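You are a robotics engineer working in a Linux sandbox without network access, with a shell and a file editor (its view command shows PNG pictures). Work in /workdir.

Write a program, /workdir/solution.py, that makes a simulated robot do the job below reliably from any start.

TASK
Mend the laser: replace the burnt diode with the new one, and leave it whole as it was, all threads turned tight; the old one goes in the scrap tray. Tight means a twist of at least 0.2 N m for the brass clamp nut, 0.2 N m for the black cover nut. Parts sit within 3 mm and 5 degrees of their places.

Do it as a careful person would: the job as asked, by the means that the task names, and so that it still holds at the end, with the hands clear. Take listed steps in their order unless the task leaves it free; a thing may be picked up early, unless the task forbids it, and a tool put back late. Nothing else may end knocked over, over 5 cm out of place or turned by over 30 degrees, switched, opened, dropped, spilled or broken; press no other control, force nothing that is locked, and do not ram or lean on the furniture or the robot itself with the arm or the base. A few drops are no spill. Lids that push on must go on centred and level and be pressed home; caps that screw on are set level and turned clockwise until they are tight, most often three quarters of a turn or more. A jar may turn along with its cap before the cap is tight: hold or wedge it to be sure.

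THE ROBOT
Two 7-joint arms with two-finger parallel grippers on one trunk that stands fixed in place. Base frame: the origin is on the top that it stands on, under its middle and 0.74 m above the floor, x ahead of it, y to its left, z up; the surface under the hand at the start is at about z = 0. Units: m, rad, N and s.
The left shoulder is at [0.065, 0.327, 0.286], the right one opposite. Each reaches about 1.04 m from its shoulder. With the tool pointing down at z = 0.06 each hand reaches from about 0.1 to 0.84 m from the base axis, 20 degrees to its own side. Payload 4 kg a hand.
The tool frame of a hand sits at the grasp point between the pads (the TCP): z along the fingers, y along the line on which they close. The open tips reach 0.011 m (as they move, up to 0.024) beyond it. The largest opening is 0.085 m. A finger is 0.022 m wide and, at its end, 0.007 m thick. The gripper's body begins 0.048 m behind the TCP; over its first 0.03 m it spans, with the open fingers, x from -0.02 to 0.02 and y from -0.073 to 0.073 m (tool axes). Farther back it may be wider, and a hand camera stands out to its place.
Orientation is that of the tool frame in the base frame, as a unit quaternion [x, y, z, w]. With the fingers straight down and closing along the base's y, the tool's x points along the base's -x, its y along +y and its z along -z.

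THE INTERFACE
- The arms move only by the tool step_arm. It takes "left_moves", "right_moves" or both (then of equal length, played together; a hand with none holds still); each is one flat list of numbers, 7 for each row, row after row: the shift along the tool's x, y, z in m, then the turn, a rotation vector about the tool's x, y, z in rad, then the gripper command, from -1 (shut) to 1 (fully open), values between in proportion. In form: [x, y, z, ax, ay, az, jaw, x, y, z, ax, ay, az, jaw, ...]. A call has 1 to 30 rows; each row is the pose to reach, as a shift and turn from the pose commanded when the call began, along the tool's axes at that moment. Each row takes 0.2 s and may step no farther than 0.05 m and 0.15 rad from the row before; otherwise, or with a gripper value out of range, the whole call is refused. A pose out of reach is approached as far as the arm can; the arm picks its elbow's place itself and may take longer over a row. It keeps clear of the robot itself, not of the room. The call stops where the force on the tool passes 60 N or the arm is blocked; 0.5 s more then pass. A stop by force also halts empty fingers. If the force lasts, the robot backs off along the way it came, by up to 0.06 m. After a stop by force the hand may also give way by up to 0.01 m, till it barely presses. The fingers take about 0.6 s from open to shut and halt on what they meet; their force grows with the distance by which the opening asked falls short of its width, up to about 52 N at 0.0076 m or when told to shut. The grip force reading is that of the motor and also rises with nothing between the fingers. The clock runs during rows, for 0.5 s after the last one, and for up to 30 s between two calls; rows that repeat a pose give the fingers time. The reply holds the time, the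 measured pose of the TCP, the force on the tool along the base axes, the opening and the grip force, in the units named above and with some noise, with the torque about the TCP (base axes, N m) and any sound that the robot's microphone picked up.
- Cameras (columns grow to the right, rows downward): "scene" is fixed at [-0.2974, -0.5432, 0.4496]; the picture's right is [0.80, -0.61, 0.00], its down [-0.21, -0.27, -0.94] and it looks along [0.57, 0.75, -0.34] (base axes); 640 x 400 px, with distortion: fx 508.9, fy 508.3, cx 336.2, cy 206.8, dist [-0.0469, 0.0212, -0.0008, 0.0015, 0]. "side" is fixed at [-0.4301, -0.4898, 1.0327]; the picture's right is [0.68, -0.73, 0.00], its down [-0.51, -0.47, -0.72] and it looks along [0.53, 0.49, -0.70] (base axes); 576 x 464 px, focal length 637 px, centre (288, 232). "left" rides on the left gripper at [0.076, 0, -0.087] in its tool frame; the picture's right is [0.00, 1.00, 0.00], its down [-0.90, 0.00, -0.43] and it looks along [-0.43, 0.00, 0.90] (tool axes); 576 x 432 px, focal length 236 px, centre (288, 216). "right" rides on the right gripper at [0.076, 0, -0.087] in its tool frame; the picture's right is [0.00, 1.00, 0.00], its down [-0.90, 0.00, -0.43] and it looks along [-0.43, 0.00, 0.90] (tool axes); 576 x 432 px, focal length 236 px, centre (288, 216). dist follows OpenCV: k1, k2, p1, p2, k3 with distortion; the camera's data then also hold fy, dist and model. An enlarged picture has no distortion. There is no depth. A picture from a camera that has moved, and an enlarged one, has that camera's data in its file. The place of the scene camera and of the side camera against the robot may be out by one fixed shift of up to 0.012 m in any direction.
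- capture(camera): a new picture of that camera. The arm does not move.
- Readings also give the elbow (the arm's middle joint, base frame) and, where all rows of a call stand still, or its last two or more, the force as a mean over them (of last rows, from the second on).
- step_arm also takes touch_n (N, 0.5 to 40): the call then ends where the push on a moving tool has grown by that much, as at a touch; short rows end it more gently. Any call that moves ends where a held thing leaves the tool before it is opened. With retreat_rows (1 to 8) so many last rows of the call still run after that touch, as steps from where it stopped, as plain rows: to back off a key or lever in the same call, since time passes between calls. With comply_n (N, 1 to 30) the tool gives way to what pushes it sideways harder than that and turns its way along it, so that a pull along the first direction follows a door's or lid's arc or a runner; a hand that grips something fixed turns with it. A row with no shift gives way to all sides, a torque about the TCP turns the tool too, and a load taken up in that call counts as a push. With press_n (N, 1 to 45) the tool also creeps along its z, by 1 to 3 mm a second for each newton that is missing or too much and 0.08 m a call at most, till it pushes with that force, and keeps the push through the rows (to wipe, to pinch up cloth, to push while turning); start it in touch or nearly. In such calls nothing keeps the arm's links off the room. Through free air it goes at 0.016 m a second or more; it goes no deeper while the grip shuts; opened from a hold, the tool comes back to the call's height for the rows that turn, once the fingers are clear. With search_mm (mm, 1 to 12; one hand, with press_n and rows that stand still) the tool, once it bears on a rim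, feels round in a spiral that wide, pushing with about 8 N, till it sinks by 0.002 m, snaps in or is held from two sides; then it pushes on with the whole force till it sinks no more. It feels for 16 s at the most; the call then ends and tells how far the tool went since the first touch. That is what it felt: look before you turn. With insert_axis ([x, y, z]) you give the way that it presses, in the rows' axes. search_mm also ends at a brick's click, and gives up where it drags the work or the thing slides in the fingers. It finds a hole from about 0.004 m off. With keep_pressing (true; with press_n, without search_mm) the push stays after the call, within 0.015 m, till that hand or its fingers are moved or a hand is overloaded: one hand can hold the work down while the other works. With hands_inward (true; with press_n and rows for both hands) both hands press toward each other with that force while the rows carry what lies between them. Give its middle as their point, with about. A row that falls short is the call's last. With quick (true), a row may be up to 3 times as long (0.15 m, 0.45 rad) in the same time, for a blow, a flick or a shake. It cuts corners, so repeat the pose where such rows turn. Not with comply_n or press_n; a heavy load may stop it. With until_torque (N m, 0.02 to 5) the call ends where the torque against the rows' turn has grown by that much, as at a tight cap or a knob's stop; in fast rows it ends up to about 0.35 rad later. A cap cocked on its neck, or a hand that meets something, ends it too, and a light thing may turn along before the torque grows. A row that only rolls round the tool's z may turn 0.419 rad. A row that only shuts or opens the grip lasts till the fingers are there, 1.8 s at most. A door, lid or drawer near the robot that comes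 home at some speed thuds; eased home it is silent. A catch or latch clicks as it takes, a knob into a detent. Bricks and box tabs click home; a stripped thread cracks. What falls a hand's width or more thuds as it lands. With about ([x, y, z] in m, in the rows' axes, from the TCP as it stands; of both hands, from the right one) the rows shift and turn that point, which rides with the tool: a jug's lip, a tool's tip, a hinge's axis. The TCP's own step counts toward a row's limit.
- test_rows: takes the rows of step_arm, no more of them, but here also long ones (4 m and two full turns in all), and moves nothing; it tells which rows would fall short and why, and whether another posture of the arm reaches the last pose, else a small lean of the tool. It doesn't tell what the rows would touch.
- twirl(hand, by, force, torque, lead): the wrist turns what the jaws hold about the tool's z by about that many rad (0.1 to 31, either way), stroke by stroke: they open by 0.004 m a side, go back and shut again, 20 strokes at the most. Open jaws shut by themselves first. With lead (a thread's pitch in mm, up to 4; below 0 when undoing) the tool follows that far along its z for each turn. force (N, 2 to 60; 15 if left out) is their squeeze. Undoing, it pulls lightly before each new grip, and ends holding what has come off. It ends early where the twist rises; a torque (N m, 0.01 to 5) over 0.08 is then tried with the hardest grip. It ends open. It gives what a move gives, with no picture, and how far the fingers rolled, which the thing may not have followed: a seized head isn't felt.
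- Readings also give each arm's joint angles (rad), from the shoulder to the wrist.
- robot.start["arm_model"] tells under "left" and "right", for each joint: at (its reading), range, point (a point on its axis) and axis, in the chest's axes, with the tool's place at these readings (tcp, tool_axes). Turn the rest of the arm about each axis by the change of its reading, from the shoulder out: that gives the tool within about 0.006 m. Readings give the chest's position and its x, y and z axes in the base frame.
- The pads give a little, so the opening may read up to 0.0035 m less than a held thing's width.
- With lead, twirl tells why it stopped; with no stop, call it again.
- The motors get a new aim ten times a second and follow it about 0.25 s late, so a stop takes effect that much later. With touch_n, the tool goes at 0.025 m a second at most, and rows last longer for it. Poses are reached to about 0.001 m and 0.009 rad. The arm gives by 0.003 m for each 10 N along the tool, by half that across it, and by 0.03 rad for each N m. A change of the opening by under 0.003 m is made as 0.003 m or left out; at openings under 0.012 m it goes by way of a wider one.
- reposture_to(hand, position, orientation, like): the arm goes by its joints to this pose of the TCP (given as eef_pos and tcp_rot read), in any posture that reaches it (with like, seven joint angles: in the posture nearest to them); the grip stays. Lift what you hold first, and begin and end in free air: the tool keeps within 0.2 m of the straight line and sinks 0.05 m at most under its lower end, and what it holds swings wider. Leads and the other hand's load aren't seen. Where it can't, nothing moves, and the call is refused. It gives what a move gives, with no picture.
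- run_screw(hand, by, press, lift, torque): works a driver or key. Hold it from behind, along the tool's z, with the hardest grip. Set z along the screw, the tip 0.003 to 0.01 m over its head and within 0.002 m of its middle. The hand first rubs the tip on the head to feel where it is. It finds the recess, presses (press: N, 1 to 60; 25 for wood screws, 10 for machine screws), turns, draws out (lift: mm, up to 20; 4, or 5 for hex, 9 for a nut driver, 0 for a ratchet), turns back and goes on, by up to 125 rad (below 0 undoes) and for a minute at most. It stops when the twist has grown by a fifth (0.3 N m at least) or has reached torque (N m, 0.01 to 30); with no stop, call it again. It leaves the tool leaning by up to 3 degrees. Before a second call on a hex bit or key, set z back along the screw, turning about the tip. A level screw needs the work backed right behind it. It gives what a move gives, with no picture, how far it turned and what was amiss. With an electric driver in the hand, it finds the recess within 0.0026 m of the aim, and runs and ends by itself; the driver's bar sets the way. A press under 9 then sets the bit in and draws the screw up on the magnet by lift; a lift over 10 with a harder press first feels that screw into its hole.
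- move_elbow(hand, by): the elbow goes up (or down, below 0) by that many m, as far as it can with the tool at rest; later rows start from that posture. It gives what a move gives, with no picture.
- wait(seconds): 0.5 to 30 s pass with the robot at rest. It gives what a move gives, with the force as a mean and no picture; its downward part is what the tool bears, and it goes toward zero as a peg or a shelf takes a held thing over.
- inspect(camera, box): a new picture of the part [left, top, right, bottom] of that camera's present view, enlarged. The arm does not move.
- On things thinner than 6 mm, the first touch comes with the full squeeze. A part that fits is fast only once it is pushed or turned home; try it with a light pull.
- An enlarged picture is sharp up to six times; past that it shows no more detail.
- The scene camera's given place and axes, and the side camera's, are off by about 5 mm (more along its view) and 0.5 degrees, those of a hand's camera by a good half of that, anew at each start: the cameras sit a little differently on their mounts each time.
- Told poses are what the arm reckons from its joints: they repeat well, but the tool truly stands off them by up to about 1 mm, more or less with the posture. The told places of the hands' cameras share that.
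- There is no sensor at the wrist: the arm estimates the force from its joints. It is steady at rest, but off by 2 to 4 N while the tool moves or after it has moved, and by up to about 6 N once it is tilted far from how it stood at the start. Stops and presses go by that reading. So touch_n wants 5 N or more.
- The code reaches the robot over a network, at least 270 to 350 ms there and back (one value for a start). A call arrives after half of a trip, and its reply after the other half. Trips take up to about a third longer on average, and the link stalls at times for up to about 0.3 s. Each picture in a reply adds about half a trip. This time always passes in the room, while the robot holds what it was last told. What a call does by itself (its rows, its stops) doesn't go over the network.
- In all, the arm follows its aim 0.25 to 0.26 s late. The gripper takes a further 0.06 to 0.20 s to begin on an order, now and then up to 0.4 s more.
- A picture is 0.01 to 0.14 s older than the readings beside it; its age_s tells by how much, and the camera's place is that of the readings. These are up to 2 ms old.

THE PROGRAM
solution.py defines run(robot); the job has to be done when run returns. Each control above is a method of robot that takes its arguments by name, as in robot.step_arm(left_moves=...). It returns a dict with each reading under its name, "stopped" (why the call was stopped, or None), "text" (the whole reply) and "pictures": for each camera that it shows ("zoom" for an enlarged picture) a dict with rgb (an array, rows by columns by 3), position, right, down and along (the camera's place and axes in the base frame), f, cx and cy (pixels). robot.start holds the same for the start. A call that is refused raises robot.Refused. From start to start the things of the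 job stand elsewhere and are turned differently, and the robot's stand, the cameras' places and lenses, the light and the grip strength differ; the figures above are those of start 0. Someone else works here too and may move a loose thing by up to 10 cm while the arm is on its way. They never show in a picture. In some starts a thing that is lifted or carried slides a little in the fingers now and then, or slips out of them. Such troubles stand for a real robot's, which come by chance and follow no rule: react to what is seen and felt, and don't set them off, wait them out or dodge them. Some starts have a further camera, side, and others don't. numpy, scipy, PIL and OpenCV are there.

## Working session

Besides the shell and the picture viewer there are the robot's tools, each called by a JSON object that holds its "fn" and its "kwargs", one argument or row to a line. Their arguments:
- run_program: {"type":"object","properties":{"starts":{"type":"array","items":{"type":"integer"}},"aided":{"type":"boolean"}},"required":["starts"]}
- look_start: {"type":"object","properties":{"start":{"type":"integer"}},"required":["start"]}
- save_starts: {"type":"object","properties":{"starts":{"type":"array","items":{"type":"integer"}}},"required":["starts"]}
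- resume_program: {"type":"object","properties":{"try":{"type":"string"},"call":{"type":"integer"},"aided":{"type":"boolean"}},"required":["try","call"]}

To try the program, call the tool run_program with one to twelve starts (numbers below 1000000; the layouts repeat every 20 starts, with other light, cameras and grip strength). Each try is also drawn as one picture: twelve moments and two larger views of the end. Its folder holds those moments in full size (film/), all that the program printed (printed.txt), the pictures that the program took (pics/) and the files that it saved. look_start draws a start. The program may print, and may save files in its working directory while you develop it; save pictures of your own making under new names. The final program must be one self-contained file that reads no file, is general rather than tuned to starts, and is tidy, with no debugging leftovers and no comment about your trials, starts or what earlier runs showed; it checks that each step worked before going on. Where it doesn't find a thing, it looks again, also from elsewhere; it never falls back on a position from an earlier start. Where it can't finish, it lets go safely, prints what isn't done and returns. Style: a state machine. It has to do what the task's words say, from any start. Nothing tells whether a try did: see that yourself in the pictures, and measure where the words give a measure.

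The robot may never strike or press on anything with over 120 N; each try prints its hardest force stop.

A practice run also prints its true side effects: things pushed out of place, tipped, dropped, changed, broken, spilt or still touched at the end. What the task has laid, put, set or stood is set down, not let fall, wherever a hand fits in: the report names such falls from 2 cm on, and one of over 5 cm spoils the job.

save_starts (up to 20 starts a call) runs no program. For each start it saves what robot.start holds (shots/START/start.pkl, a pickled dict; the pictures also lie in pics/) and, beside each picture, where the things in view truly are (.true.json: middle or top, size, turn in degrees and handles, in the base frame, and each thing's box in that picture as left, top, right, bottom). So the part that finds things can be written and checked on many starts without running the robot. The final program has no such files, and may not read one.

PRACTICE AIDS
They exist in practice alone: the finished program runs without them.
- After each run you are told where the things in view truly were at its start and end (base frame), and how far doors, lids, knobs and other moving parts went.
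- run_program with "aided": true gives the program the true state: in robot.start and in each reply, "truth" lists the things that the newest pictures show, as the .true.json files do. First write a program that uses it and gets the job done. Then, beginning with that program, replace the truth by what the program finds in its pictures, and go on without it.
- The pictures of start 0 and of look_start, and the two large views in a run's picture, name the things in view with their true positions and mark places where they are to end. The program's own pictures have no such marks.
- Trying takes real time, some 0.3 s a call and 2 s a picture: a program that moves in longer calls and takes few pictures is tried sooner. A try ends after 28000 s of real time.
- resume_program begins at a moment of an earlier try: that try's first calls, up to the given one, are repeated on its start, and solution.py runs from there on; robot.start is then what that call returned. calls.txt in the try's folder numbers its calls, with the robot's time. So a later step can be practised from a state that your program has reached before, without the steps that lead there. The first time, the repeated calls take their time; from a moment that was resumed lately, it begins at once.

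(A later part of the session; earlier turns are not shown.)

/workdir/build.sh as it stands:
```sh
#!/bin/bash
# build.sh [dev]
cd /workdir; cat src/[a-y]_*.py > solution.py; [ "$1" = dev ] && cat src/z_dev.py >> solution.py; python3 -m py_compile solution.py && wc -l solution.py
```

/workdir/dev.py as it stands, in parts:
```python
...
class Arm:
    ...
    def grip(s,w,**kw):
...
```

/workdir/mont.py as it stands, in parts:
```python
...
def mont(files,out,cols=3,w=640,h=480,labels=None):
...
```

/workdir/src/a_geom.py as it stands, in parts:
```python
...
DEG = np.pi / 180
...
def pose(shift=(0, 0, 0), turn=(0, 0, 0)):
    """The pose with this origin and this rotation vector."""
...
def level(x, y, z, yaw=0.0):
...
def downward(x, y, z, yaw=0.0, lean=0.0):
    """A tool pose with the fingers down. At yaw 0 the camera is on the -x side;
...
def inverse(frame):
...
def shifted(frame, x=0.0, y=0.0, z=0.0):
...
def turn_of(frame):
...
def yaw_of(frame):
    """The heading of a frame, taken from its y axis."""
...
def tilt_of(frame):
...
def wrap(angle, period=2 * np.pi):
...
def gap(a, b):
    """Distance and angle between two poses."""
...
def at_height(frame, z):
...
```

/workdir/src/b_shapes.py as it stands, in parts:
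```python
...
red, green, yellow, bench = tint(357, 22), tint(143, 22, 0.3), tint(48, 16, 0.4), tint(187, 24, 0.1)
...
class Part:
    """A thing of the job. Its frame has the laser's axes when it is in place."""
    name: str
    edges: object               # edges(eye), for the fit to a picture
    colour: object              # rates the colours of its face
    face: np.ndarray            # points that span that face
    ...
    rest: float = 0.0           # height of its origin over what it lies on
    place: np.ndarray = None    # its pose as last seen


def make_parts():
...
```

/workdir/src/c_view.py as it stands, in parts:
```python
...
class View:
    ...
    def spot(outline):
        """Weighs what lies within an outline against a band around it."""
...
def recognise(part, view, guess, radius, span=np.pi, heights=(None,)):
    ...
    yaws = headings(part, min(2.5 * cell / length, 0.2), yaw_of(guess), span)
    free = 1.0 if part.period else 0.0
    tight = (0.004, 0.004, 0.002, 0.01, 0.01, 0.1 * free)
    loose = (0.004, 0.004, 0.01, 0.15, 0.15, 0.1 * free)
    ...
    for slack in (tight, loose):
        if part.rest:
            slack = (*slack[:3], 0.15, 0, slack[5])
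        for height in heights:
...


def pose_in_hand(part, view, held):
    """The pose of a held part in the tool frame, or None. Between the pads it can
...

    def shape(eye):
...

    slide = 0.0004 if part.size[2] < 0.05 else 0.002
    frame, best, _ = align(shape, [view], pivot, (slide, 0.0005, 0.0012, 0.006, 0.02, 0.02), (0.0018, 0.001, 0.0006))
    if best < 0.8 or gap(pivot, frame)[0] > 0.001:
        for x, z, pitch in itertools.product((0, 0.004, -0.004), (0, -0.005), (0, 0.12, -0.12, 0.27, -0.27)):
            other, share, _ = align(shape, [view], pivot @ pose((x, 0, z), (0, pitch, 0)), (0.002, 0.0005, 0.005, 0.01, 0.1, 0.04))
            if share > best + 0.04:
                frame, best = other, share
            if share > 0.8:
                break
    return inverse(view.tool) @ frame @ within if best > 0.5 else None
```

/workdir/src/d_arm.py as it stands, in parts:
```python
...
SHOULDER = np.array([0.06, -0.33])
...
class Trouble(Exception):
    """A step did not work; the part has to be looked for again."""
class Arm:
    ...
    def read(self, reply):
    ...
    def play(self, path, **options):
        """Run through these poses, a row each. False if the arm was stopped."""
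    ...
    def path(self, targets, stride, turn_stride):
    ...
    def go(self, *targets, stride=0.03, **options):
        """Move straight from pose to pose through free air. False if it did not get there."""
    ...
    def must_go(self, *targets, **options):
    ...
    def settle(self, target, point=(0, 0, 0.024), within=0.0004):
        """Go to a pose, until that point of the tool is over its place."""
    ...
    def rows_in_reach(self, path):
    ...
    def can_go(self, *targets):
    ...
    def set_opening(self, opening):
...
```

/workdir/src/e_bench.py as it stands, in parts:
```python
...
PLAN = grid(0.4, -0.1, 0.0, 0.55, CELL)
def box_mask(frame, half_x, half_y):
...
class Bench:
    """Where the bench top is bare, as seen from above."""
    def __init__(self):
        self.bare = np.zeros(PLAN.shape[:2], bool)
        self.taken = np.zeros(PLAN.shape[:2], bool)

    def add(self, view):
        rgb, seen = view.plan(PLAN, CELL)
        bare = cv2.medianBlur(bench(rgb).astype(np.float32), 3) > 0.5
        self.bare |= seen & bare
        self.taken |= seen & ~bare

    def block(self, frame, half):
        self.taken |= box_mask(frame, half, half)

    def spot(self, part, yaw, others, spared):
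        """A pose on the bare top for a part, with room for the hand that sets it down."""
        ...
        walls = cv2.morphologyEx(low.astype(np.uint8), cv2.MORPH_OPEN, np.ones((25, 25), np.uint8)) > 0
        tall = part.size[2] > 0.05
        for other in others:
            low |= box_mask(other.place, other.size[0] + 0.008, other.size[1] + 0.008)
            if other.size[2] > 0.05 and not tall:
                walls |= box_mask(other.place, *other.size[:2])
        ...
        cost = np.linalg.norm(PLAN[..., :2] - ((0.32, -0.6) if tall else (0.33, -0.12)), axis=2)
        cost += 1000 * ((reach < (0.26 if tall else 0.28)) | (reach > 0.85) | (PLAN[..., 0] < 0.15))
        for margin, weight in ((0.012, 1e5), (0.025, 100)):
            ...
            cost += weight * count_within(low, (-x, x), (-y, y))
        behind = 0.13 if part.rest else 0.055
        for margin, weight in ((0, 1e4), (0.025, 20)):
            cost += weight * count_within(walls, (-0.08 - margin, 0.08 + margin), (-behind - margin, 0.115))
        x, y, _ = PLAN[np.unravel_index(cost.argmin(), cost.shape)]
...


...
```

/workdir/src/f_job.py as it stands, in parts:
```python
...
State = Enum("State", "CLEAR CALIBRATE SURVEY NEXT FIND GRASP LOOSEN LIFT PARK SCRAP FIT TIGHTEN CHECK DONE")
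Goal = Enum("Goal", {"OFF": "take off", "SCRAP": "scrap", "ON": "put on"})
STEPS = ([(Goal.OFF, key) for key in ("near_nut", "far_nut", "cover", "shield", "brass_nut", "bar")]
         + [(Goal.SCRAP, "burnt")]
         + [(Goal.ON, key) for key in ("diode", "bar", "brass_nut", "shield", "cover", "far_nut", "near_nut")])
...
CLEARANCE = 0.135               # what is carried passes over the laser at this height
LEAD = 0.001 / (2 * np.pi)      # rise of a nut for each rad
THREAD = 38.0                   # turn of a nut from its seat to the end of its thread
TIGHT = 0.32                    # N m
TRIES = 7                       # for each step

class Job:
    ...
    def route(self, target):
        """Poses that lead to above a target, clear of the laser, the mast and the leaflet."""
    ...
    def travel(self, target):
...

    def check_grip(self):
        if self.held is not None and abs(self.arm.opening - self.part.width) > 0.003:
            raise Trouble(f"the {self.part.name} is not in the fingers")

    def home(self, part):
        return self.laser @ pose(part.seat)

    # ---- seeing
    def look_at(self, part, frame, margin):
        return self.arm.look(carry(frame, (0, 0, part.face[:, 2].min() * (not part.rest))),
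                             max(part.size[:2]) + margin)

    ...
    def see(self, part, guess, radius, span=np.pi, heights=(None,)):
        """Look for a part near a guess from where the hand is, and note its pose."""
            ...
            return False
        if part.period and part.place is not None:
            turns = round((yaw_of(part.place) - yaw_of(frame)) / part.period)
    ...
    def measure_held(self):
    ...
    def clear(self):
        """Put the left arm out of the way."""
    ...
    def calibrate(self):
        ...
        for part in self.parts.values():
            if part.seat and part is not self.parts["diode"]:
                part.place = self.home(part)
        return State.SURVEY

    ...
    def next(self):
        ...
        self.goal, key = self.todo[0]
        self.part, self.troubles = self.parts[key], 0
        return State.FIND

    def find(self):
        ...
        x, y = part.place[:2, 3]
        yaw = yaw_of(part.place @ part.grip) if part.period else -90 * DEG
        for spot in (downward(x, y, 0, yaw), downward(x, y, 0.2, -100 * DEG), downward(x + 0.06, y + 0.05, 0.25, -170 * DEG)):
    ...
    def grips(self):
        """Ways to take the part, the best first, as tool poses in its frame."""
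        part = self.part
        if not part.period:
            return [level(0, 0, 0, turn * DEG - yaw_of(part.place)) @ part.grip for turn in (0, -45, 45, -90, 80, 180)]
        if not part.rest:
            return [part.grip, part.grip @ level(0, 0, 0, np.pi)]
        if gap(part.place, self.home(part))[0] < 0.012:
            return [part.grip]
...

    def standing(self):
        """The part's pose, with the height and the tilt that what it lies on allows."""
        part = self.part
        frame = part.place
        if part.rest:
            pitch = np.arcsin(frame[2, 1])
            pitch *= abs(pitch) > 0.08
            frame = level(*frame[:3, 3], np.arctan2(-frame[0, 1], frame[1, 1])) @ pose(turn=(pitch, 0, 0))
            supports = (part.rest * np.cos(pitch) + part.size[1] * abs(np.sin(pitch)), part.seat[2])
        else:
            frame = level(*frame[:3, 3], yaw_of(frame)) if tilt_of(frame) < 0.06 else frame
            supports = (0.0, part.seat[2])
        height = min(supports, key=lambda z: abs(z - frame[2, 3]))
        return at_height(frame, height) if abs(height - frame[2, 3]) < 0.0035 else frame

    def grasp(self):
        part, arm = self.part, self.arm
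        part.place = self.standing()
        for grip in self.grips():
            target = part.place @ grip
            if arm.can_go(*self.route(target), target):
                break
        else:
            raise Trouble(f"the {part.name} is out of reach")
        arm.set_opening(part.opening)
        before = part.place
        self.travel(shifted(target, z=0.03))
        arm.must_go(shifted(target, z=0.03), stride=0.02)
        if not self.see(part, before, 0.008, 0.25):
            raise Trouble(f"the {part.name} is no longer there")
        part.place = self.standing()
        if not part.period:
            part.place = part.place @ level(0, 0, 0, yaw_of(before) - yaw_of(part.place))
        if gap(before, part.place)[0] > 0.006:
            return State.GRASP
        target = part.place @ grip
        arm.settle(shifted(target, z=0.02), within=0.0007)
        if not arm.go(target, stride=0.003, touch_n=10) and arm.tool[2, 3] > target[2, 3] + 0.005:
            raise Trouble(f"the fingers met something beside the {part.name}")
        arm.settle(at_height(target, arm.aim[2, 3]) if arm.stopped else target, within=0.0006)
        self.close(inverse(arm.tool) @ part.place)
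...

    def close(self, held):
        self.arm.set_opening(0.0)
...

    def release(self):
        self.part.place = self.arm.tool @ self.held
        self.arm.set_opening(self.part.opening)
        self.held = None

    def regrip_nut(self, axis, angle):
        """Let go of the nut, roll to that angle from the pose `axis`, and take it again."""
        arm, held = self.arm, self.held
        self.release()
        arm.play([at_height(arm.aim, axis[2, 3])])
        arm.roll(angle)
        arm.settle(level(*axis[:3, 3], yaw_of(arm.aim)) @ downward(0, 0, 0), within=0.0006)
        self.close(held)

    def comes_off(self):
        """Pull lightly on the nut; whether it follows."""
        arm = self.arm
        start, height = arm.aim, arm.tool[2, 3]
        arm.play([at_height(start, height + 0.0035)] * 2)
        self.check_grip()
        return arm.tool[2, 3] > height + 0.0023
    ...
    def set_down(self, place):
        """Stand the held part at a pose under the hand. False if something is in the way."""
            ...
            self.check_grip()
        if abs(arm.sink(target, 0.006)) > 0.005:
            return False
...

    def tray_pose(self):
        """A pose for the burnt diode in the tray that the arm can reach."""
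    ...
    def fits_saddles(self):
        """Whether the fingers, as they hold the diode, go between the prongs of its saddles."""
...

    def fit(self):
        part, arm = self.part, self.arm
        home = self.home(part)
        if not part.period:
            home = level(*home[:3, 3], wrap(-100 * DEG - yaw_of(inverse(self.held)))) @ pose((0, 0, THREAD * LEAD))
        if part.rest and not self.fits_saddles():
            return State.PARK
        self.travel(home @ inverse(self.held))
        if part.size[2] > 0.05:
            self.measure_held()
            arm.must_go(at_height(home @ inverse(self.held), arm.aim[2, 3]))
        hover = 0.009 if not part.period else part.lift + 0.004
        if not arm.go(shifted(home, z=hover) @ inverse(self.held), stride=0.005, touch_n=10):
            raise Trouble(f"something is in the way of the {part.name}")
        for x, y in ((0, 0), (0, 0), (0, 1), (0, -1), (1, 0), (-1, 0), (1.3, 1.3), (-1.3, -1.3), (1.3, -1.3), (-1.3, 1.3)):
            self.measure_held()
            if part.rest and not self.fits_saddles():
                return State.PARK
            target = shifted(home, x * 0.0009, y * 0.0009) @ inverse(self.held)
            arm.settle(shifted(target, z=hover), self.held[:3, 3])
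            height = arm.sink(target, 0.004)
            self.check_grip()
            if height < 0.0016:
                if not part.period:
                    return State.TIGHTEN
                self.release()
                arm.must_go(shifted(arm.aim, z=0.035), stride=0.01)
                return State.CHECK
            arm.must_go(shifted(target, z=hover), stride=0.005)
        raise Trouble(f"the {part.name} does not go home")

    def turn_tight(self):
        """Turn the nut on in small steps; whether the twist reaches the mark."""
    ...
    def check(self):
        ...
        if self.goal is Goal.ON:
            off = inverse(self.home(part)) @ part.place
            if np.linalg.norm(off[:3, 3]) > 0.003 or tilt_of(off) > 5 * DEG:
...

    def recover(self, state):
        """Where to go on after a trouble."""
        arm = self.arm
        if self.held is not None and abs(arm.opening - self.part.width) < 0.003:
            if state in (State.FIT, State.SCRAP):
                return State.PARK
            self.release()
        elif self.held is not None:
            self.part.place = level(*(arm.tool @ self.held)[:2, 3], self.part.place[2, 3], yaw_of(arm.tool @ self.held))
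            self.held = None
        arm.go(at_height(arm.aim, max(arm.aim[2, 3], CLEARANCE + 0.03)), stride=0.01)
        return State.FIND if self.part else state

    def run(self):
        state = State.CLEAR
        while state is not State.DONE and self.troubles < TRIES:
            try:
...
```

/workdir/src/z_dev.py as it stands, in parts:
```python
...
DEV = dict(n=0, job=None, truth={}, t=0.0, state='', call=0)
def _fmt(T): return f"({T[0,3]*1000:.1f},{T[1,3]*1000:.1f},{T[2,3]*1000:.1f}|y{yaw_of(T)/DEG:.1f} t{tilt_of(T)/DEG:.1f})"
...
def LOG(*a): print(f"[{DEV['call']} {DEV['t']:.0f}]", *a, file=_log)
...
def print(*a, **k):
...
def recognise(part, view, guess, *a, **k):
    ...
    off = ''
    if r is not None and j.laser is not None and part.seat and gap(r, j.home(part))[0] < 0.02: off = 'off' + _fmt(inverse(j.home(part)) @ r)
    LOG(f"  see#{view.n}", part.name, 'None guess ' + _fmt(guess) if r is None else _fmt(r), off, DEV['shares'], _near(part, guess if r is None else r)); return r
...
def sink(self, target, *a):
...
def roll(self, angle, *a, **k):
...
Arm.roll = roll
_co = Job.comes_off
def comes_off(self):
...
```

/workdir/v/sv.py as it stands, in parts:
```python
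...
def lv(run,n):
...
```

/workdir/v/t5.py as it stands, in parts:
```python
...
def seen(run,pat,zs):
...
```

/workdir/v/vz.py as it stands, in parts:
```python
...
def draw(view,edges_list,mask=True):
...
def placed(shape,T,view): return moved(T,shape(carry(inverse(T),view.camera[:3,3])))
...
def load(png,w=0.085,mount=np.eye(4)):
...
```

```bash
cd /workdir && cat > v/t7.py <<'E'
exec(open('/workdir/v/sv.py').read().split("if __name__")[0])
run=sys.argv[1]; P=make_parts(); ims=[];labs=[]
def f(T): return f"({T[0,3]*1000:.1f},{T[1,3]*1000:.1f},{T[2,3]*1000:.1f}|y{yaw_of(T)/DEG:.1f} p{turn_of(T)[1]/DEG:.1f} r{turn_of(T)[0]/DEG:.1f})"
_a=align; S=[]
def align(*a,**k):
    r=_a(*a,**k); S.append(round(r[1],2)); return r
for n in map(int,sys.argv[2:]):
    v,d=lv(run,n); p=P[d['part'][0]]; S.clear()
    h=pose_in_hand(p,v,inverse(p.grip) if os.environ.get('NOM') else d['held'])
    print(n,p.name,None if h is None else f(p.grip@h),S[:6],len(S))
    if h is not None: ims.append(draw(v,[placed(p.edges,v.tool@h,v)],mask=True)); labs.append(str(n))
c=min(len(ims),3); w=int(os.environ.get('W',520))
mont(ims,'/workdir/v/a.jpg',c,w,w*3//4,labs)
E
NOM=1 python3 v/t7.py 021_start0 33 50 51 92 93 100
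```

```text
33 clamp bar (0.4,-0.2,1.2|y0.0 p0.1 r-0.0) [0.95, 0.95] 2
50 clamp bar (-0.7,-0.2,-0.5|y-0.1 p-1.1 r-0.0) [1.0, 1.0] 2
51 clamp bar (-0.6,-0.2,-0.7|y-0.1 p0.0 r-0.0) [0.97] 1
92 clamp bar (-0.4,-0.2,-0.3|y0.1 p-0.6 r0.0) [0.98] 1
93 clamp bar (-0.3,-0.2,-0.4|y0.0 p0.6 r0.0) [0.98] 1
100 clamp bar (-1.8,-0.2,0.4|y-0.1 p7.6 r-0.0) [0.56, 0.94] 2
```

View /workdir/v/a.jpg

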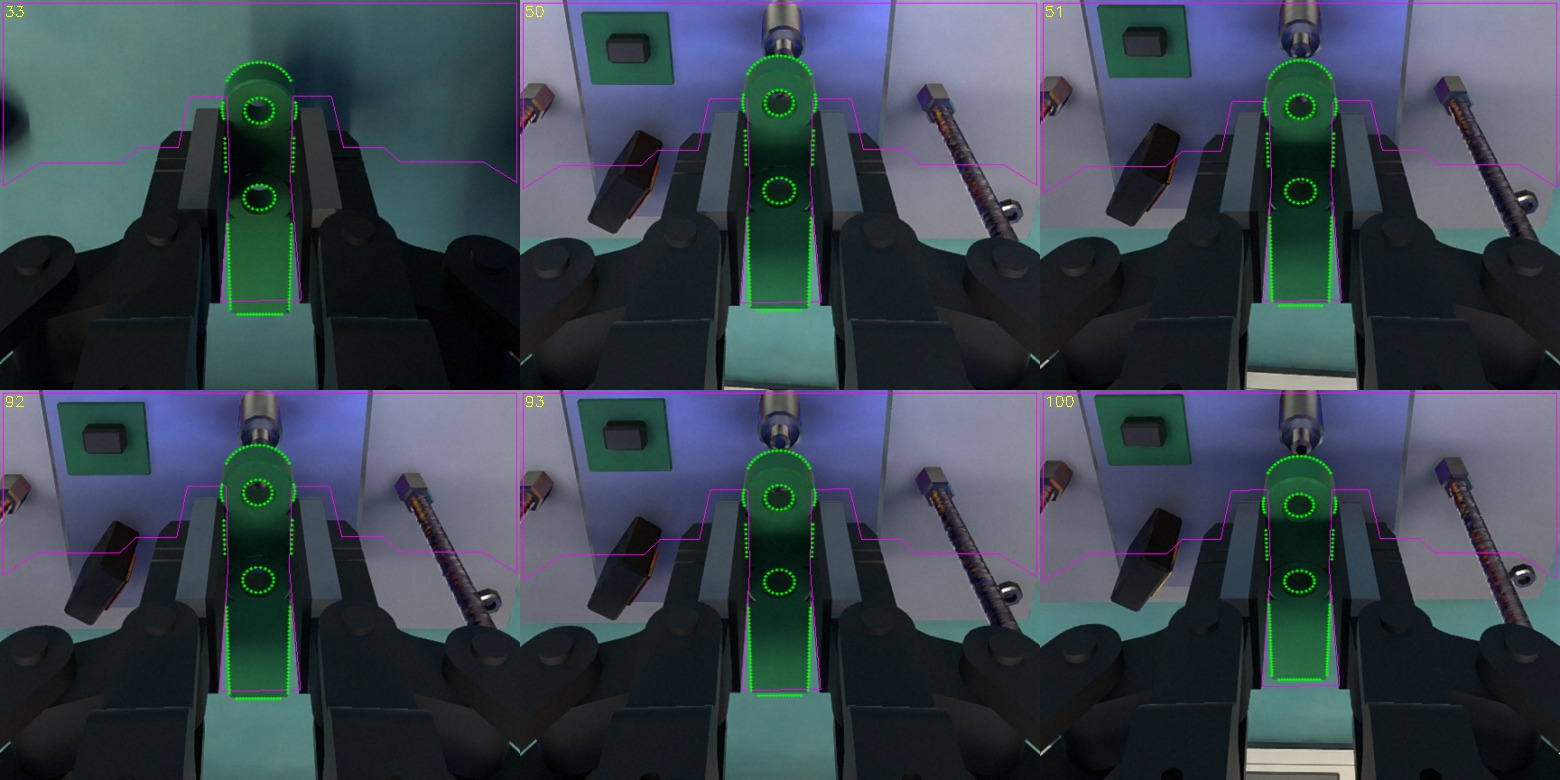

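```bash
cd /workdir && python3 v/t6.py $(for i in 0 1 2 3 4 5 6 7 8 9 10 11; do echo 020_start$i; done); python3 - <<'E'
import json,glob
for s in range(20):
    t=json.load(open(sorted(glob.glob(f'/workdir/shots/{s}/pics/*scene*.true.json')+glob.glob(f'/workdir/shots/{s}/*scene*.true.json'))[0]))
    t=t if isinstance(t,list) else t.get('things',t)
    print(s,' '.join(f"{x['name'].split()[-1]}:{x['centre'][0]:.2f},{x['centre'][1]:.2f}" for x in t if 'centre' in x and 'nut' not in x['name']))
E
```

```text
020_start7 burnt no room
0 diode:0.31,-0.09 cover:0.21,0.12 leaflet:0.48,0.20 keeper:0.35,-0.16 tray:0.14,-0.10
1 diode:0.35,0.02 cover:0.21,0.17 keeper:0.30,-0.07 leaflet:0.47,0.30 tray:0.26,-0.20
2 diode:0.35,0.02 cover:0.21,0.22 leaflet:0.49,0.23 keeper:0.31,-0.04 tray:0.15,0.02
3 diode:0.15,-0.07 cover:0.16,0.17 leaflet:0.37,0.29 keeper:0.25,-0.07
4 diode:0.26,0.22 cover:0.16,0.17 leaflet:0.42,0.09 keeper:0.25,-0.07 tray:0.12,-0.07
5 diode:0.23,-0.14 cover:0.26,0.12 leaflet:0.49,0.15 keeper:0.35,-0.12
6 diode:0.07,0.15 cover:0.16,0.12 leaflet:0.43,0.18 keeper:0.25,-0.12
7 diode:0.34,0.15 cover:0.21,0.22 leaflet:0.49,0.12 keeper:0.30,-0.01 tray:0.16,-0.03
8 diode:0.33,-0.14 cover:0.21,0.17 leaflet:0.46,0.23 keeper:0.33,-0.07
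9 diode:0.44,0.01 cover:0.31,0.17 keeper:0.40,-0.07 leaflet:0.58,0.13 tray:0.27,-0.14
10 diode:0.38,-0.02 cover:0.26,0.12 keeper:0.35,-0.12 leaflet:0.54,0.11 tray:0.20,-0.09
11 diode:0.20,0.14 cover:0.31,0.17 keeper:0.40,-0.07 tray:0.21,-0.13 leaflet:0.55,0.25
12 diode:0.23,0.03 cover:0.31,0.17 leaflet:0.56,0.28 keeper:0.40,-0.07
13 diode:0.28,-0.05 cover:0.21,0.17 leaflet:0.46,0.22 keeper:0.21,-0.03
14 diode:0.29,-0.03 cover:0.26,0.12 keeper:0.35,-0.12 leaflet:0.50,0.19 tray:0.12,-0.11
15 diode:0.31,-0.17 cover:0.26,0.12 leaflet:0.47,0.21 keeper:0.36,-0.12 tray:0.18,-0.15
16 diode:0.42,-0.01 cover:0.31,0.07 leaflet:0.60,0.00 keeper:0.40,-0.17 tray:0.18,-0.18
17 diode:0.36,0.11 cover:0.26,0.22 keeper:0.35,-0.01 tray:0.20,0.03 leaflet:0.53,0.28
18 diode:0.46,0.03 cover:0.31,0.17 leaflet:0.62,0.17 keeper:0.40,-0.07 tray:0.19,-0.13
19 diode:0.26,-0.06 cover:0.26,0.17 keeper:0.35,-0.07 leaflet:0.50,0.24
```

View /workdir/v/a.jpg

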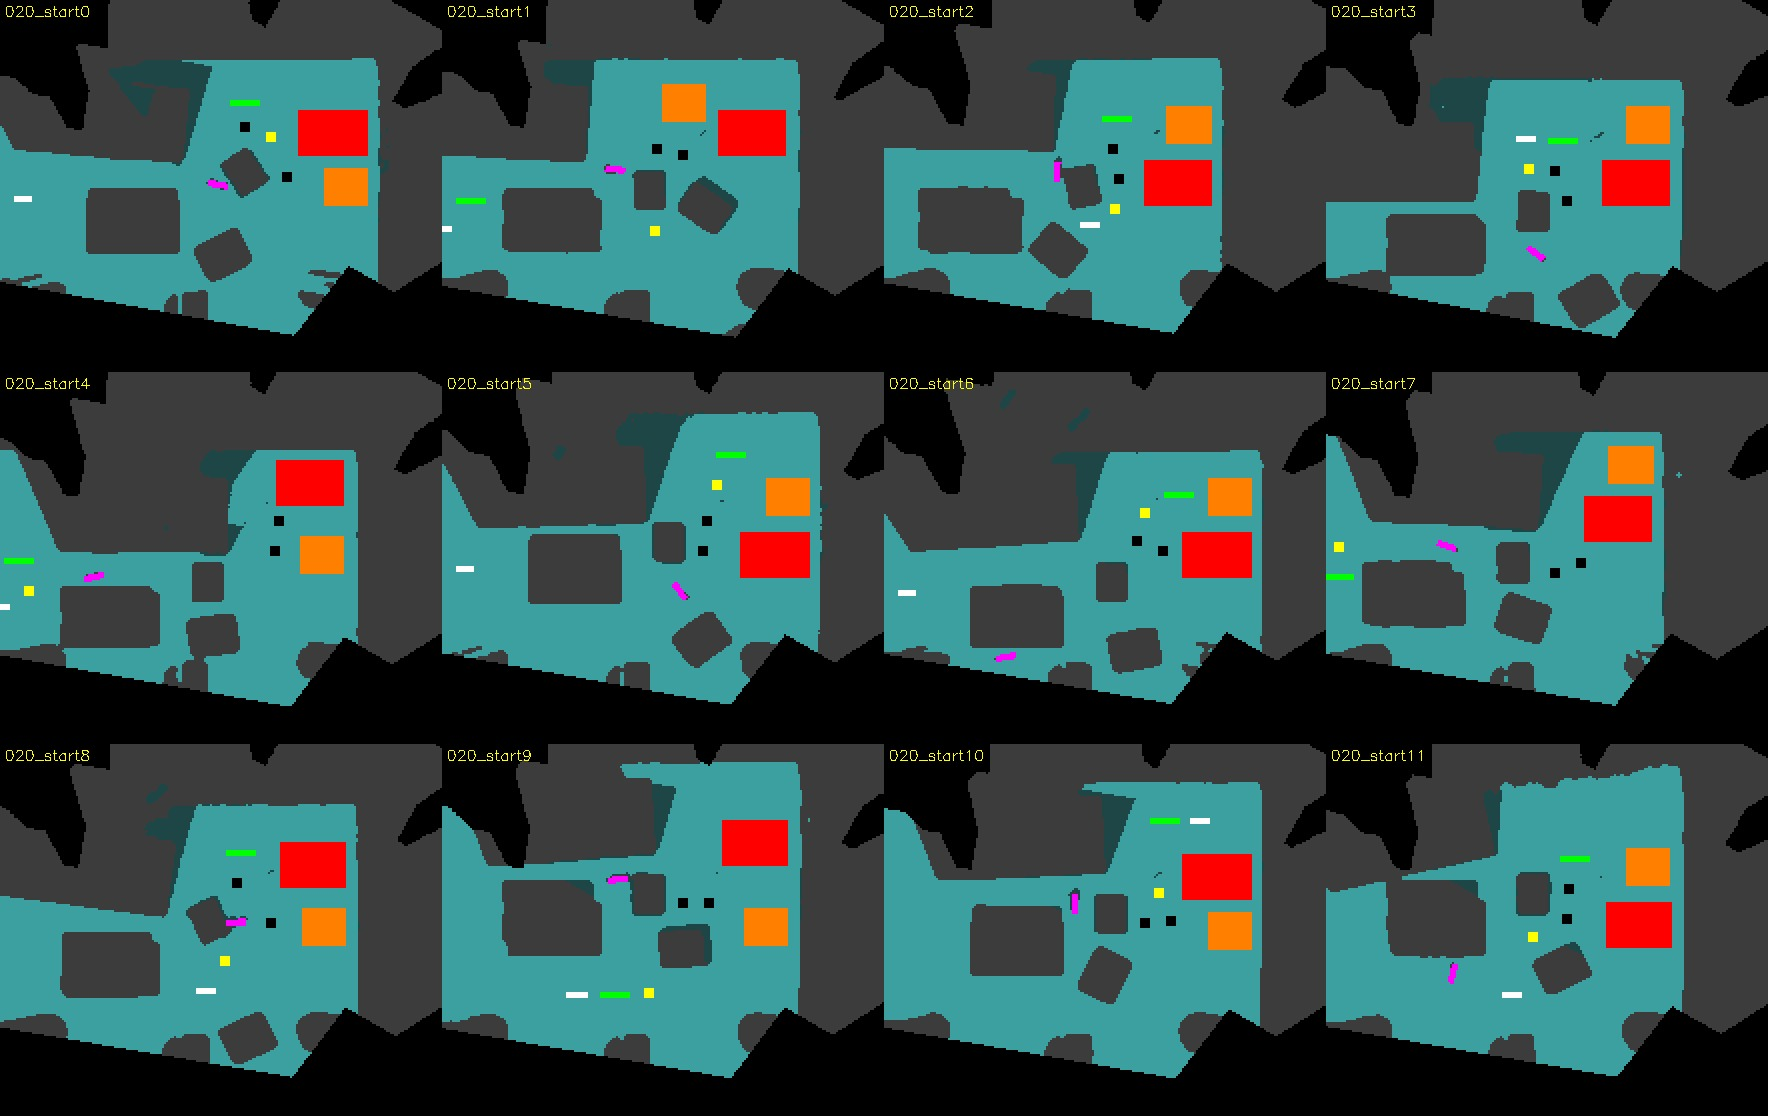

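```bash
cd /workdir && cp -r src v/src_021 && python3 - <<'E'
import re
def sub(f, a, b, n=1):
    s=open(f).read(); assert s.count(a)>=1, (f,a); assert n==0 or s.count(a)==n, (f,a,s.count(a)); open(f,'w').write(s.replace(a,b))

# ---- parts
f='src/b_shapes.py'
sub(f,'''    place: np.ndarray = None    # its pose as last seen
''','''    home: np.ndarray = None     # its pose on the laser
    place: np.ndarray = None    # its pose as last seen

    @property
    def is_nut(self):
        return self.period == 0

    @property
    def is_diode(self):
        return self.rest > 0

    @property
    def is_tall(self):
        return self.size[2] > 0.05
''')
# ---- vision
f='src/c_view.py'
sub(f,"    free = 1.0 if part.period else 0.0\n","    free = 0.0 if part.is_nut else 1.0\n")
sub(f,"        if part.rest:\n            slack","        if part.is_diode:\n            slack")
sub(f,'''    slide = 0.0004 if part.size[2] < 0.05 else 0.002
    frame, best, _ = align(shape, [view], pivot, (slide, 0.0005, 0.0012, 0.006, 0.02, 0.02), (0.0018, 0.001, 0.0006))
    if best < 0.8 or gap(pivot, frame)[0] > 0.001:
        for x, z, pitch in itertools.product((0, 0.004, -0.004), (0, -0.005), (0, 0.12, -0.12, 0.27, -0.27)):
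            other, share, _ = align(shape, [view], pivot @ pose((x, 0, z), (0, pitch, 0)), (0.002, 0.0005, 0.005, 0.01, 0.1, 0.04))
            if share > best + 0.04:
                frame, best = other, share
            if share > 0.8:
                break
    return inverse(view.tool) @ frame @ within if best > 0.5 else None
''','''    frame, best, _ = align(shape, [view], pivot, (0.0006, 0.0005, 0.0012 * part.is_tall, 0.006, 0.02, 0.02),
                           (0.0018, 0.001, 0.0006))
    if best < 0.8 or gap(pivot, frame)[0] > 0.001:
        best -= 0.1
        for x, z, pitch in itertools.product((0, 0.004, -0.004), (0, -0.005), (0, 0.12, -0.12, 0.27, -0.27)):
            other, share, _ = align(shape, [view], pivot @ pose((x, 0, z), (0, pitch, 0)),
                                    (0.0012, 0.0005, 0.005, 0.01, 0.1, 0.04))
            if share > best + 0.02:
                frame, best = other, share
            if share > 0.8:
                break
    return inverse(view.tool) @ frame @ within if best > 0.5 else None
''')
# ---- bench
f='src/e_bench.py'
sub(f,'''        self.taken = np.zeros(PLAN.shape[:2], bool)
''','''        self.taken = np.zeros(PLAN.shape[:2], bool)
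        self.barred = np.zeros(PLAN.shape[:2], bool)
''')
sub(f,'''        bare = cv2.medianBlur(bench(rgb).astype(np.float32), 3) > 0.5
        self.bare |= seen & bare
        self.taken |= seen & ~bare

    def block(self, frame, half):
        self.taken |= box_mask(frame, half, half)
''','''        bare = cv2.medianBlur(bench(rgb).astype(np.float32), 3) > 0.5
        self.bare |= seen & bare
        self.taken |= (cv2.erode(seen.astype(np.uint8), np.ones((7, 7), np.uint8)) > 0) & ~bare

    def bar(self, frame):
        """Rule out a place that proved to be of no use."""
        self.barred |= box_mask(frame, 0.03, 0.03)
''')
sub(f,'''        tall = part.size[2] > 0.05
''','''        tall = part.is_tall
''')
sub(f,"if other.size[2] > 0.05 and not tall:","if other.is_tall and not tall:")
sub(f,"(reach > 0.85) | (PLAN[..., 0] < 0.15))","(reach > 0.85) | (PLAN[..., 0] < 0.15) | self.barred)")
sub(f,"behind = 0.13 if part.rest else 0.055","behind = 0.13 if part.is_diode else 0.055")
sub(f,"(-0.08 - margin, 0.08 + margin)","(-0.085 - margin, 0.085 + margin)")

# ---- job
f='src/f_job.py'
sub(f,"TRIES = 7  ","TRIES = 8  ")
sub(f,'''    def check_grip(self):
        if self.held is not None and abs(self.arm.opening - self.part.width) > 0.003:
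            raise Trouble(f"the {self.part.name} is not in the fingers")

    def home(self, part):
        return self.laser @ pose(part.seat)
''','''    def holds(self):
        return self.held is not None and abs(self.arm.opening - self.part.width) < 0.003

    def check_grip(self):
        if self.held is not None and not self.holds():
            raise Trouble(f"the {self.part.name} is not in the fingers")
''')
sub(f,"(not part.rest))),","(not part.is_diode))),")
sub(f,"        if part.rest:\n            return is_burnt","        if part.is_diode:\n            return is_burnt")
sub(f,"        if part.period and part.place is not None:","        if not part.is_nut and part.place is not None:")
sub(f,'''            if part.seat and part is not self.parts["diode"]:
                part.place = self.home(part)
''','''            if part.seat and part is not self.parts["diode"]:
                part.place = part.home = self.laser @ pose(part.seat)
''')
sub(f,'''        self.part, self.troubles = self.parts[key], 0
''','''        self.part, self.troubles = self.parts[key], 0
        self.parts["diode"].home = self.parts["burnt"].home
''')
sub(f,"yaw = yaw_of(part.place @ part.grip) if part.period else -90 * DEG","yaw = -90 * DEG if part.is_nut else yaw_of(part.place @ part.grip)")
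sub(f,"        if not part.period:\n            return [level","        if part.is_nut:\n            return [level")
sub(f,"        if not part.rest:\n            return [part.grip,","        if not part.is_diode:\n            return [part.grip,")
sub(f,"if gap(part.place, self.home(part))[0] < 0.012:","if gap(part.place, part.home)[0] < 0.012:")
s=open(f).read()
a=s.index("    def standing(self):"); b=s.index("    def close(self, held):")
s=s[:a]+'''    def standing(self):
        """The part's pose, with the height and the tilt that what it lies on allows."""
        part = self.part
        frame = level(*part.place[:3, 3], yaw_of(part.place))
        supports = [0.0, part.seat[2]]
        if part.is_diode:
            pitch = np.arcsin(part.place[2, 1])
            pitch *= abs(pitch) > 0.08
            frame = frame @ pose(turn=(pitch, 0, 0))
            supports[0] = part.rest * np.cos(pitch) + part.size[1] * abs(np.sin(pitch))
        elif tilt_of(part.place) > 0.06:
            return part.place
        height = min(supports, key=lambda z: abs(z - frame[2, 3]))
        if abs(height - frame[2, 3]) > 0.0035:
            return frame
        fitted, share, _ = align(part.edges, [self.view], at_height(frame, height),
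                                 (0.003, 0.003, 0, 0, 0, 0.05 * (not part.is_nut)))
        return fitted if share > 0.5 else frame

    def grasp(self):
        part, arm = self.part, self.arm
        before = part.place = self.standing()
        for grip in self.grips():
            target = before @ grip
            if arm.can_go(*self.route(target), target):
                break
        else:
            raise Trouble(f"the {part.name} is out of reach")
        arm.set_opening(part.opening)
        self.travel(shifted(target, z=0.03))
        arm.must_go(shifted(target, z=0.03), stride=0.02)
        if not self.see(part, before, 0.008, 0.25):
            raise Trouble(f"the {part.name} is no longer there")
        part.place = self.standing()
        if part.is_nut:
            part.place = part.place @ level(0, 0, 0, yaw_of(before) - yaw_of(part.place))
        if gap(before, part.place)[0] > 0.008:
            raise Trouble(f"the {part.name} has moved")
        off = (part.place - part.home)[:2, 3]
        at_home = np.linalg.norm(off) < 0.004
        if at_home and self.goal is not Goal.ON and not self.troubles:
            part.home = level(*part.place[:2, 3], part.seat[2], yaw_of(part.place))
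        elif at_home and part.is_nut:
            part.place = shifted(part.place, *-off)
        target = part.place @ grip
        arm.settle(shifted(target, z=0.02), within=0.0007)
        if not arm.go(target, stride=0.003, touch_n=10) and arm.tool[2, 3] > target[2, 3] + 0.005:
            raise Trouble(f"the fingers met something beside the {part.name}")
        arm.settle(at_height(target, arm.aim[2, 3]) if arm.stopped else target, within=0.0006)
        self.close(inverse(arm.tool) @ part.place)
        return State.LOOSEN if at_home and part.is_nut else State.LIFT

'''+s[b:]
a=s.index("    def release(self):"); b=s.index("    def comes_off(self):")
s=s[:a]+'''    def release(self):
        self.part.place = self.arm.tool @ self.held
        self.arm.set_opening(self.part.opening)
        self.held = None

    def leave(self):
        """Let go of the part and back off."""
        self.release()
        self.arm.must_go(shifted(self.arm.aim, z=0.035), stride=0.01)

    def regrip_nut(self, axis, angle):
        """Let go of the nut at the height of the pose `axis`, roll by an angle and take it again."""
        arm, held = self.arm, self.held
        arm.play([at_height(arm.aim, axis[2, 3])])
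        self.release()
        arm.roll(angle)
        arm.settle(level(*axis[:3, 3], yaw_of(arm.aim)) @ downward(0, 0, 0), within=0.0006)
        self.close(held)

'''+s[b:]
a=s.index("        if abs(arm.sink(target, 0.006))"); b=s.index("    def tray_pose(self):")
s=s[:a]+'''        if abs(arm.sink(target, 0.007)) > 0.006:
            return False
        self.check_grip()
        self.leave()
        return True

    def free_place(self):
        """A place on the bench for the part, which leaves room for the tall parts still to come."""
        part = self.part
        others = [other for other in self.parts.values() if other is not part and other.place is not None]
        spared = [self.parts["tray"], self.parts["diode"]]
        for goal, key in self.todo:
            later = self.parts[key]
            if goal is Goal.OFF and later.is_tall and not part.is_tall:
                place = self.bench.spot(later, 0.0, others, spared)
                if place is not None:
                    others.append(replace(later, place=place, size=(*later.size[:2], 0.0)))
        yaw = 0.0 if part.is_diode or part.is_tall else wrap(-90 * DEG - yaw_of(inverse(self.held)))
        return self.bench.spot(part, yaw, others, spared)

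    def park(self):
        for _ in range(12):
            place = self.free_place()
            if place is None:
                break
            target = place @ inverse(self.held)
            if self.arm.can_go(*self.route(target), target):
                self.travel(target)
                if self.set_down(place):
                    return State.CHECK if self.goal is Goal.OFF else State.FIND
            self.bench.bar(place)
        raise Trouble(f"there is no room for the {self.part.name}")

'''+s[b:]
a=s.index("    def fit(self):"); b=s.index("    def turn_tight(self):")
s=s[:a]+'''    def fit(self):
        part, arm = self.part, self.arm
        home = part.home
        if part.is_nut:
            home = level(*home[:2, 3], home[2, 3] + THREAD * LEAD, wrap(-100 * DEG - yaw_of(inverse(self.held))))
        if part.is_diode and not self.fits_saddles():
            raise Trouble("the new diode needs another grip")
        self.travel(home @ inverse(self.held))
        self.measure_held()
        arm.must_go(at_height(home @ inverse(self.held), arm.aim[2, 3]))
        hover = 0.009 if part.is_nut else part.lift + 0.004
        if not arm.go(shifted(home, z=hover) @ inverse(self.held), stride=0.005, touch_n=10):
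            raise Trouble(f"something is in the way of the {part.name}")
        for x, y in ((0, 0), (0, 0), (0.0014, 0), (-0.0014, 0), (0, 0.0014), (0, -0.0014)):
            self.measure_held()
            if part.is_diode and not self.fits_saddles():
                raise Trouble("the new diode needs another grip")
            target = shifted(home, x, y) @ inverse(self.held)
            arm.settle(shifted(target, z=hover), self.held[:3, 3])
            height = arm.sink(target, 0.004)
            self.check_grip()
            if height < 0.0022:
                if part.is_nut:
                    return State.TIGHTEN
                self.leave()
                return State.CHECK
            arm.must_go(shifted(target, z=hover), stride=0.005)
        raise Trouble(f"the {part.name} does not go home")

'''+s[b:]
s=s.replace('''                self.release()
                arm.must_go(shifted(arm.aim, z=0.035), stride=0.01)
                return State.CHECK
            turned += angle''','''                self.leave()
                return State.CHECK
            turned += angle''')
s=s.replace("off = inverse(self.home(part)) @ part.place","off = inverse(part.home) @ part.place")
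a=s.index("    def recover(self, state):"); b=s.index("    def run(self):")
s=s[:a]+'''    def recover(self, state):
        """Where to go on after a trouble. A part that is still held is never let fall."""
        arm, part = self.arm, self.part
        if self.holds():
            if state in (State.FIT, State.SCRAP, State.PARK) and self.troubles < TRIES:
                return State.PARK
            height = (arm.tool @ self.held)[2, 3] - part.rest
            arm.go(shifted(arm.aim, z=-height - 0.003), stride=0.004, touch_n=10)
            self.release()
        elif self.held is not None:
            lost = arm.tool @ self.held
            part.place, self.held = level(*lost[:2, 3], part.place[2, 3], yaw_of(lost)), None
        arm.go(at_height(arm.aim, max(arm.aim[2, 3], CLEARANCE + 0.03)), stride=0.01)
        return State.FIND if part else state

'''+s[b:]
open(f,'w').write(s)
f='src/z_dev.py'
sub(f,"if r is not None and j.laser is not None and part.seat and gap(r, j.home(part))[0] < 0.02: off = 'off' + _fmt(inverse(j.home(part)) @ r)","if r is not None and part.home is not None and gap(r, part.home)[0] < 0.02: off = 'off' + _fmt(inverse(part.home) @ r)")
sub(f,"_co = Job.comes_off","""_st = Job.standing
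def standing(self):
    DEV['shares'] = []; r = _st(self); LOG('  standing', _fmt(r), 'moved', (r - self.part.place)[:3, 3] * 1000, DEV['shares']); return r
Job.standing = standing
_co = Job.comes_off""")
E
grep -n "self.home\|size\[2\]\|part.period\|part.rest" src/f_job.py
cat > v/t6.py <<'E'
exec(open('/workdir/v/sv.py').read().split("if __name__")[0])
ims=[];labs=[]
for run in sys.argv[1:]:
    J=Job.__new__(Job); B=J.bench=Bench(); P=J.parts=make_parts(); last=None; J.todo=list(STEPS)
    for n in range(1,16):
        if not os.path.exists(f'runs/{run}/views/{n:03d}.pkl'): break
        v,d=lv(run,n)
        if d['state']=='survey' and v.focal<240: B.add(v)
        if d['state'] in('survey','find'): last=d
    for k in P: P[k].place=last['places'][k]
    im=np.zeros(PLAN.shape,np.uint8); im[B.bare]=(160,160,60); im[B.bare&B.taken]=(70,70,30); im[B.taken&~B.bare]=(60,60,60)
    im[box_mask(P['diode'].place,0.008,0.025)]=(255,0,255)
    for k,c in (('near_nut',(0,0,0)),('far_nut',(0,0,0)),('cover',(0,0,255)),('shield',(0,128,255)),('brass_nut',(0,255,255)),('bar',(0,255,0)),('diode',(255,255,255))):
        p=J.part=P[k]; J.held=inverse(p.grip)
        if k=='diode': p.place=P['tray'].place
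        T=J.free_place(); J.todo.pop(0)
        if T is None: print(run,k,'no room'); continue
        p.place=T; im[box_mask(T,*p.size[:2])]=c
    im=im.transpose(1,0,2)[::-1,::-1][50:-20,:-30]; ims.append(cv2.resize(im,None,fx=2,fy=2,interpolation=0)); labs.append(run)
mont(ims,'v/a.jpg',4,300,237,labs)
E
python3 v/t6.py $(for i in 0 1 2 3 4 5 6 7 8 9 10 11; do echo 020_start$i; done); cp v/a.jpg v/b.jpg; NOM=1 python3 v/t7.py 021_start0 13 17 21 25 29 33 38 42 43 46 50 51 92 93 100
```

```text
37:        below = 0.025 if self.held is None else max(self.held[2, 3] + self.part.rest, 0.025)
83:            turns = round((yaw_of(part.place) - yaw_of(frame)) / part.period)
84:            frame = frame @ level(0, 0, 0, turns * part.period)
95:                   search(part, view, np.array([*view.camera[:2, 3], height + part.rest]), radius, yaws, cell, 4)]
105:            spots = [downward(x, y, 0.2 + part.size[2], yaw * DEG) for yaw in (-100, -10, -190)] + spots
183:            self.hunt(part, (0.0, part.seat[2] - part.rest))
221:            supports[0] = part.rest * np.cos(pitch) + part.size[1] * abs(np.sin(pitch))
483:            height = (arm.tool @ self.held)[2, 3] - part.rest
020_start7 diode no room
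13 black cover nut (-0.2,-0.5,-0.0|y0.0 p-0.0 r0.4) [0.91] 1
17 black cover nut (-0.2,0.5,0.0|y0.0 p-0.0 r0.6) [0.91] 1
21 red cover (-0.2,0.1,-0.1|y-0.0 p0.0 r-0.1) [1.0] 1
25 heat shield None [0.07, 0.07, 0.09, 0.2, 0.08, 0.11] 31
29 brass clamp nut (-0.2,0.7,0.0|y-0.0 p-0.0 r1.4) [0.97] 1
33 clamp bar (0.5,-0.2,1.0|y0.0 p-0.0 r-0.0) [0.96, 0.95] 2
38 burnt diode (-0.1,-1.0,-0.4|y-0.4 p0.0 r-0.3) [0.78, 0.9] 2
42 new diode (-0.2,-0.6,-0.0|y-0.3 p0.0 r0.3) [0.97] 1
43 new diode (-0.0,-0.6,-0.1|y-0.1 p0.0 r0.4) [0.92] 1
46 new diode (-0.1,-0.3,2.2|y0.4 p0.0 r1.0) [0.72, 0.97] 2
50 clamp bar (-1.3,-0.2,0.2|y-0.1 p-0.5 r0.1) [0.98, 1.0] 2
51 clamp bar (-1.4,-0.2,0.1|y-0.1 p1.2 r0.0) [0.97, 0.97] 2
92 clamp bar (-0.7,-0.2,0.0|y0.1 p-0.2 r0.0) [0.99] 1
93 clamp bar (-0.6,-0.2,-0.2|y0.0 p1.0 r0.0) [0.99] 1
100 clamp bar (-1.7,-0.2,0.3|y-0.1 p7.5 r-0.0) [0.73, 0.94] 2
```

View /workdir/v/b.jpg

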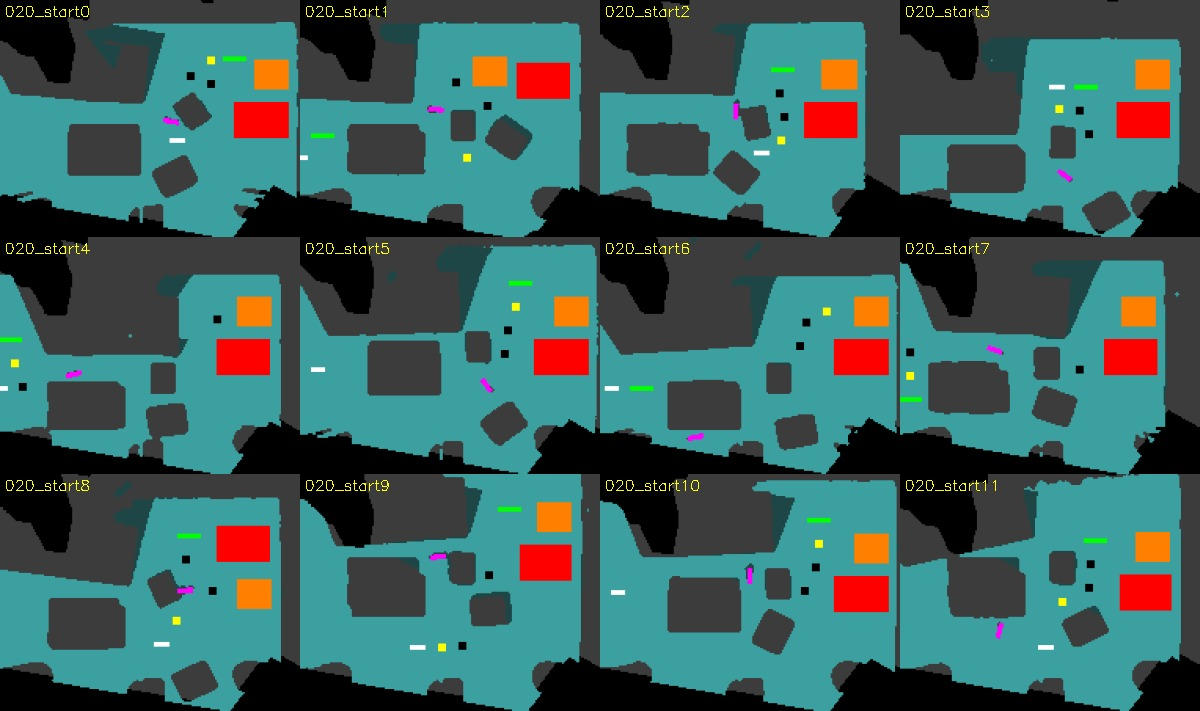

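```bash
cd /workdir && cat > devcfg.py <<'E'
def _reach(j):
    a=j.arm
    for z in (0.03,0.17):
      for deg in (0,30,55,70,80):
        d=np.array([np.cos(deg*DEG),np.sin(deg*DEG)])
        rs=np.arange(0.5,0.95,0.015)
        first=downward(*(SHOULDER+0.5*d),z,-90*DEG)
        p0=a.path([first],0.15,0.6)
        path=(p0+[downward(*(SHOULDER+r*d),z,-90*DEG) for r in rs[8:]])[:30]
        n=a.rows_in_reach(path)
        print('far',z,deg,len(p0),n,len(path),np.round(np.linalg.norm(path[max(n-1,0)][:2,3]-SHOULDER),3))
    for z in (0.03,0.116,0.17):
      for deg in (0,30,55,80):
        d=np.array([np.cos(deg*DEG),np.sin(deg*DEG)])
        first=downward(*(SHOULDER+0.36*d),z,-90*DEG)
        p0=a.path([first],0.15,0.6)
        path=(p0+[downward(*(SHOULDER+r*d),z,-90*DEG) for r in np.arange(0.34,0.1,-0.01)])[:30]
        n=a.rows_in_reach(path)
        print('near',z,deg,len(p0),n,len(path),np.round(np.linalg.norm(path[max(n-1,0)][:2,3]-SHOULDER),3))
j.clear(); _reach(j); DEV['stop_at']='clear'
E
./build.sh dev
```

```text
1334 solution.py
```

{"fn": "run_program", "kwargs": {
  "starts": [7],
  "aided": true
}}

```text
start 7: the program ran to its end; ended at 12 s after 25 calls; force stops 0; side effects: none; picture: runs/022_start7/film.png
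truly, at the start (base frame, m): diode middle [0.339, 0.15, 0.008], turned 71.0 degrees; red laser cover middle [0.21, 0.22, 0.07], turned -90.0 degrees; black cover nut middle [0.21, 0.152, 0.11], turned -90.0 degrees; scrap tray top [0.162, -0.032, 0.004], turned 71.0 degrees; laser leaflet middle [0.49, 0.122, 0.133], turned -94.0 degrees; diode keeper middle [0.3, -0.015, 0.01], turned -90.0 degrees; scrap tray middle [0.162, -0.032, 0.013], turned -109.0 degrees
truly, at the end (base frame, m): diode middle [0.339, 0.15, 0.008], turned 71.0 degrees; red laser cover middle [0.21, 0.22, 0.07], turned -90.0 degrees; black cover nut middle [0.21, 0.288, 0.11], turned -90.0 degrees; black cover nut middle [0.21, 0.152, 0.11], turned -90.0 degrees; scrap tray top [0.162, -0.032, 0.004], turned 71.0 degrees; laser leaflet middle [0.49, 0.122, 0.133], turned -94.0 degrees; diode keeper middle [0.3, -0.015, 0.01], turned -90.0 degrees; scrap tray middle [0.162, -0.032, 0.013], turned -109.0 degrees
far 0.03 0 4 12 26 0.725
far 0.03 30 3 11 25 0.725
far 0.03 55 3 11 25 0.725
far 0.03 70 3 11 25 0.725
far 0.03 80 3 3 25 0.5
far 0.17 0 3 10 25 0.71
far 0.17 30 3 10 25 0.71
far 0.17 55 3 10 25 0.71
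far 0.17 70 3 10 25 0.71
far 0.17 80 3 3 25 0.5
near 0.03 0 4 15 28 0.24
near 0.03 30 3 14 27 0.24
near 0.03 55 3 14 27 0.24
near 0.03 80 3 14 27 0.24
near 0.116 0 3 18 27 0.2
near 0.116 30 3 18 27 0.2
near 0.116 55 3 18 27 0.2
near 0.116 80 3 18 27 0.2
near 0.17 0 3 23 27 0.15
near 0.17 30 3 23 27 0.15
near 0.17 55 3 23 27 0.15
near 0.17 80 3 23 27 0.15
the laser is mended
time 12.2 calls 25 pics 0 cpu 1
```

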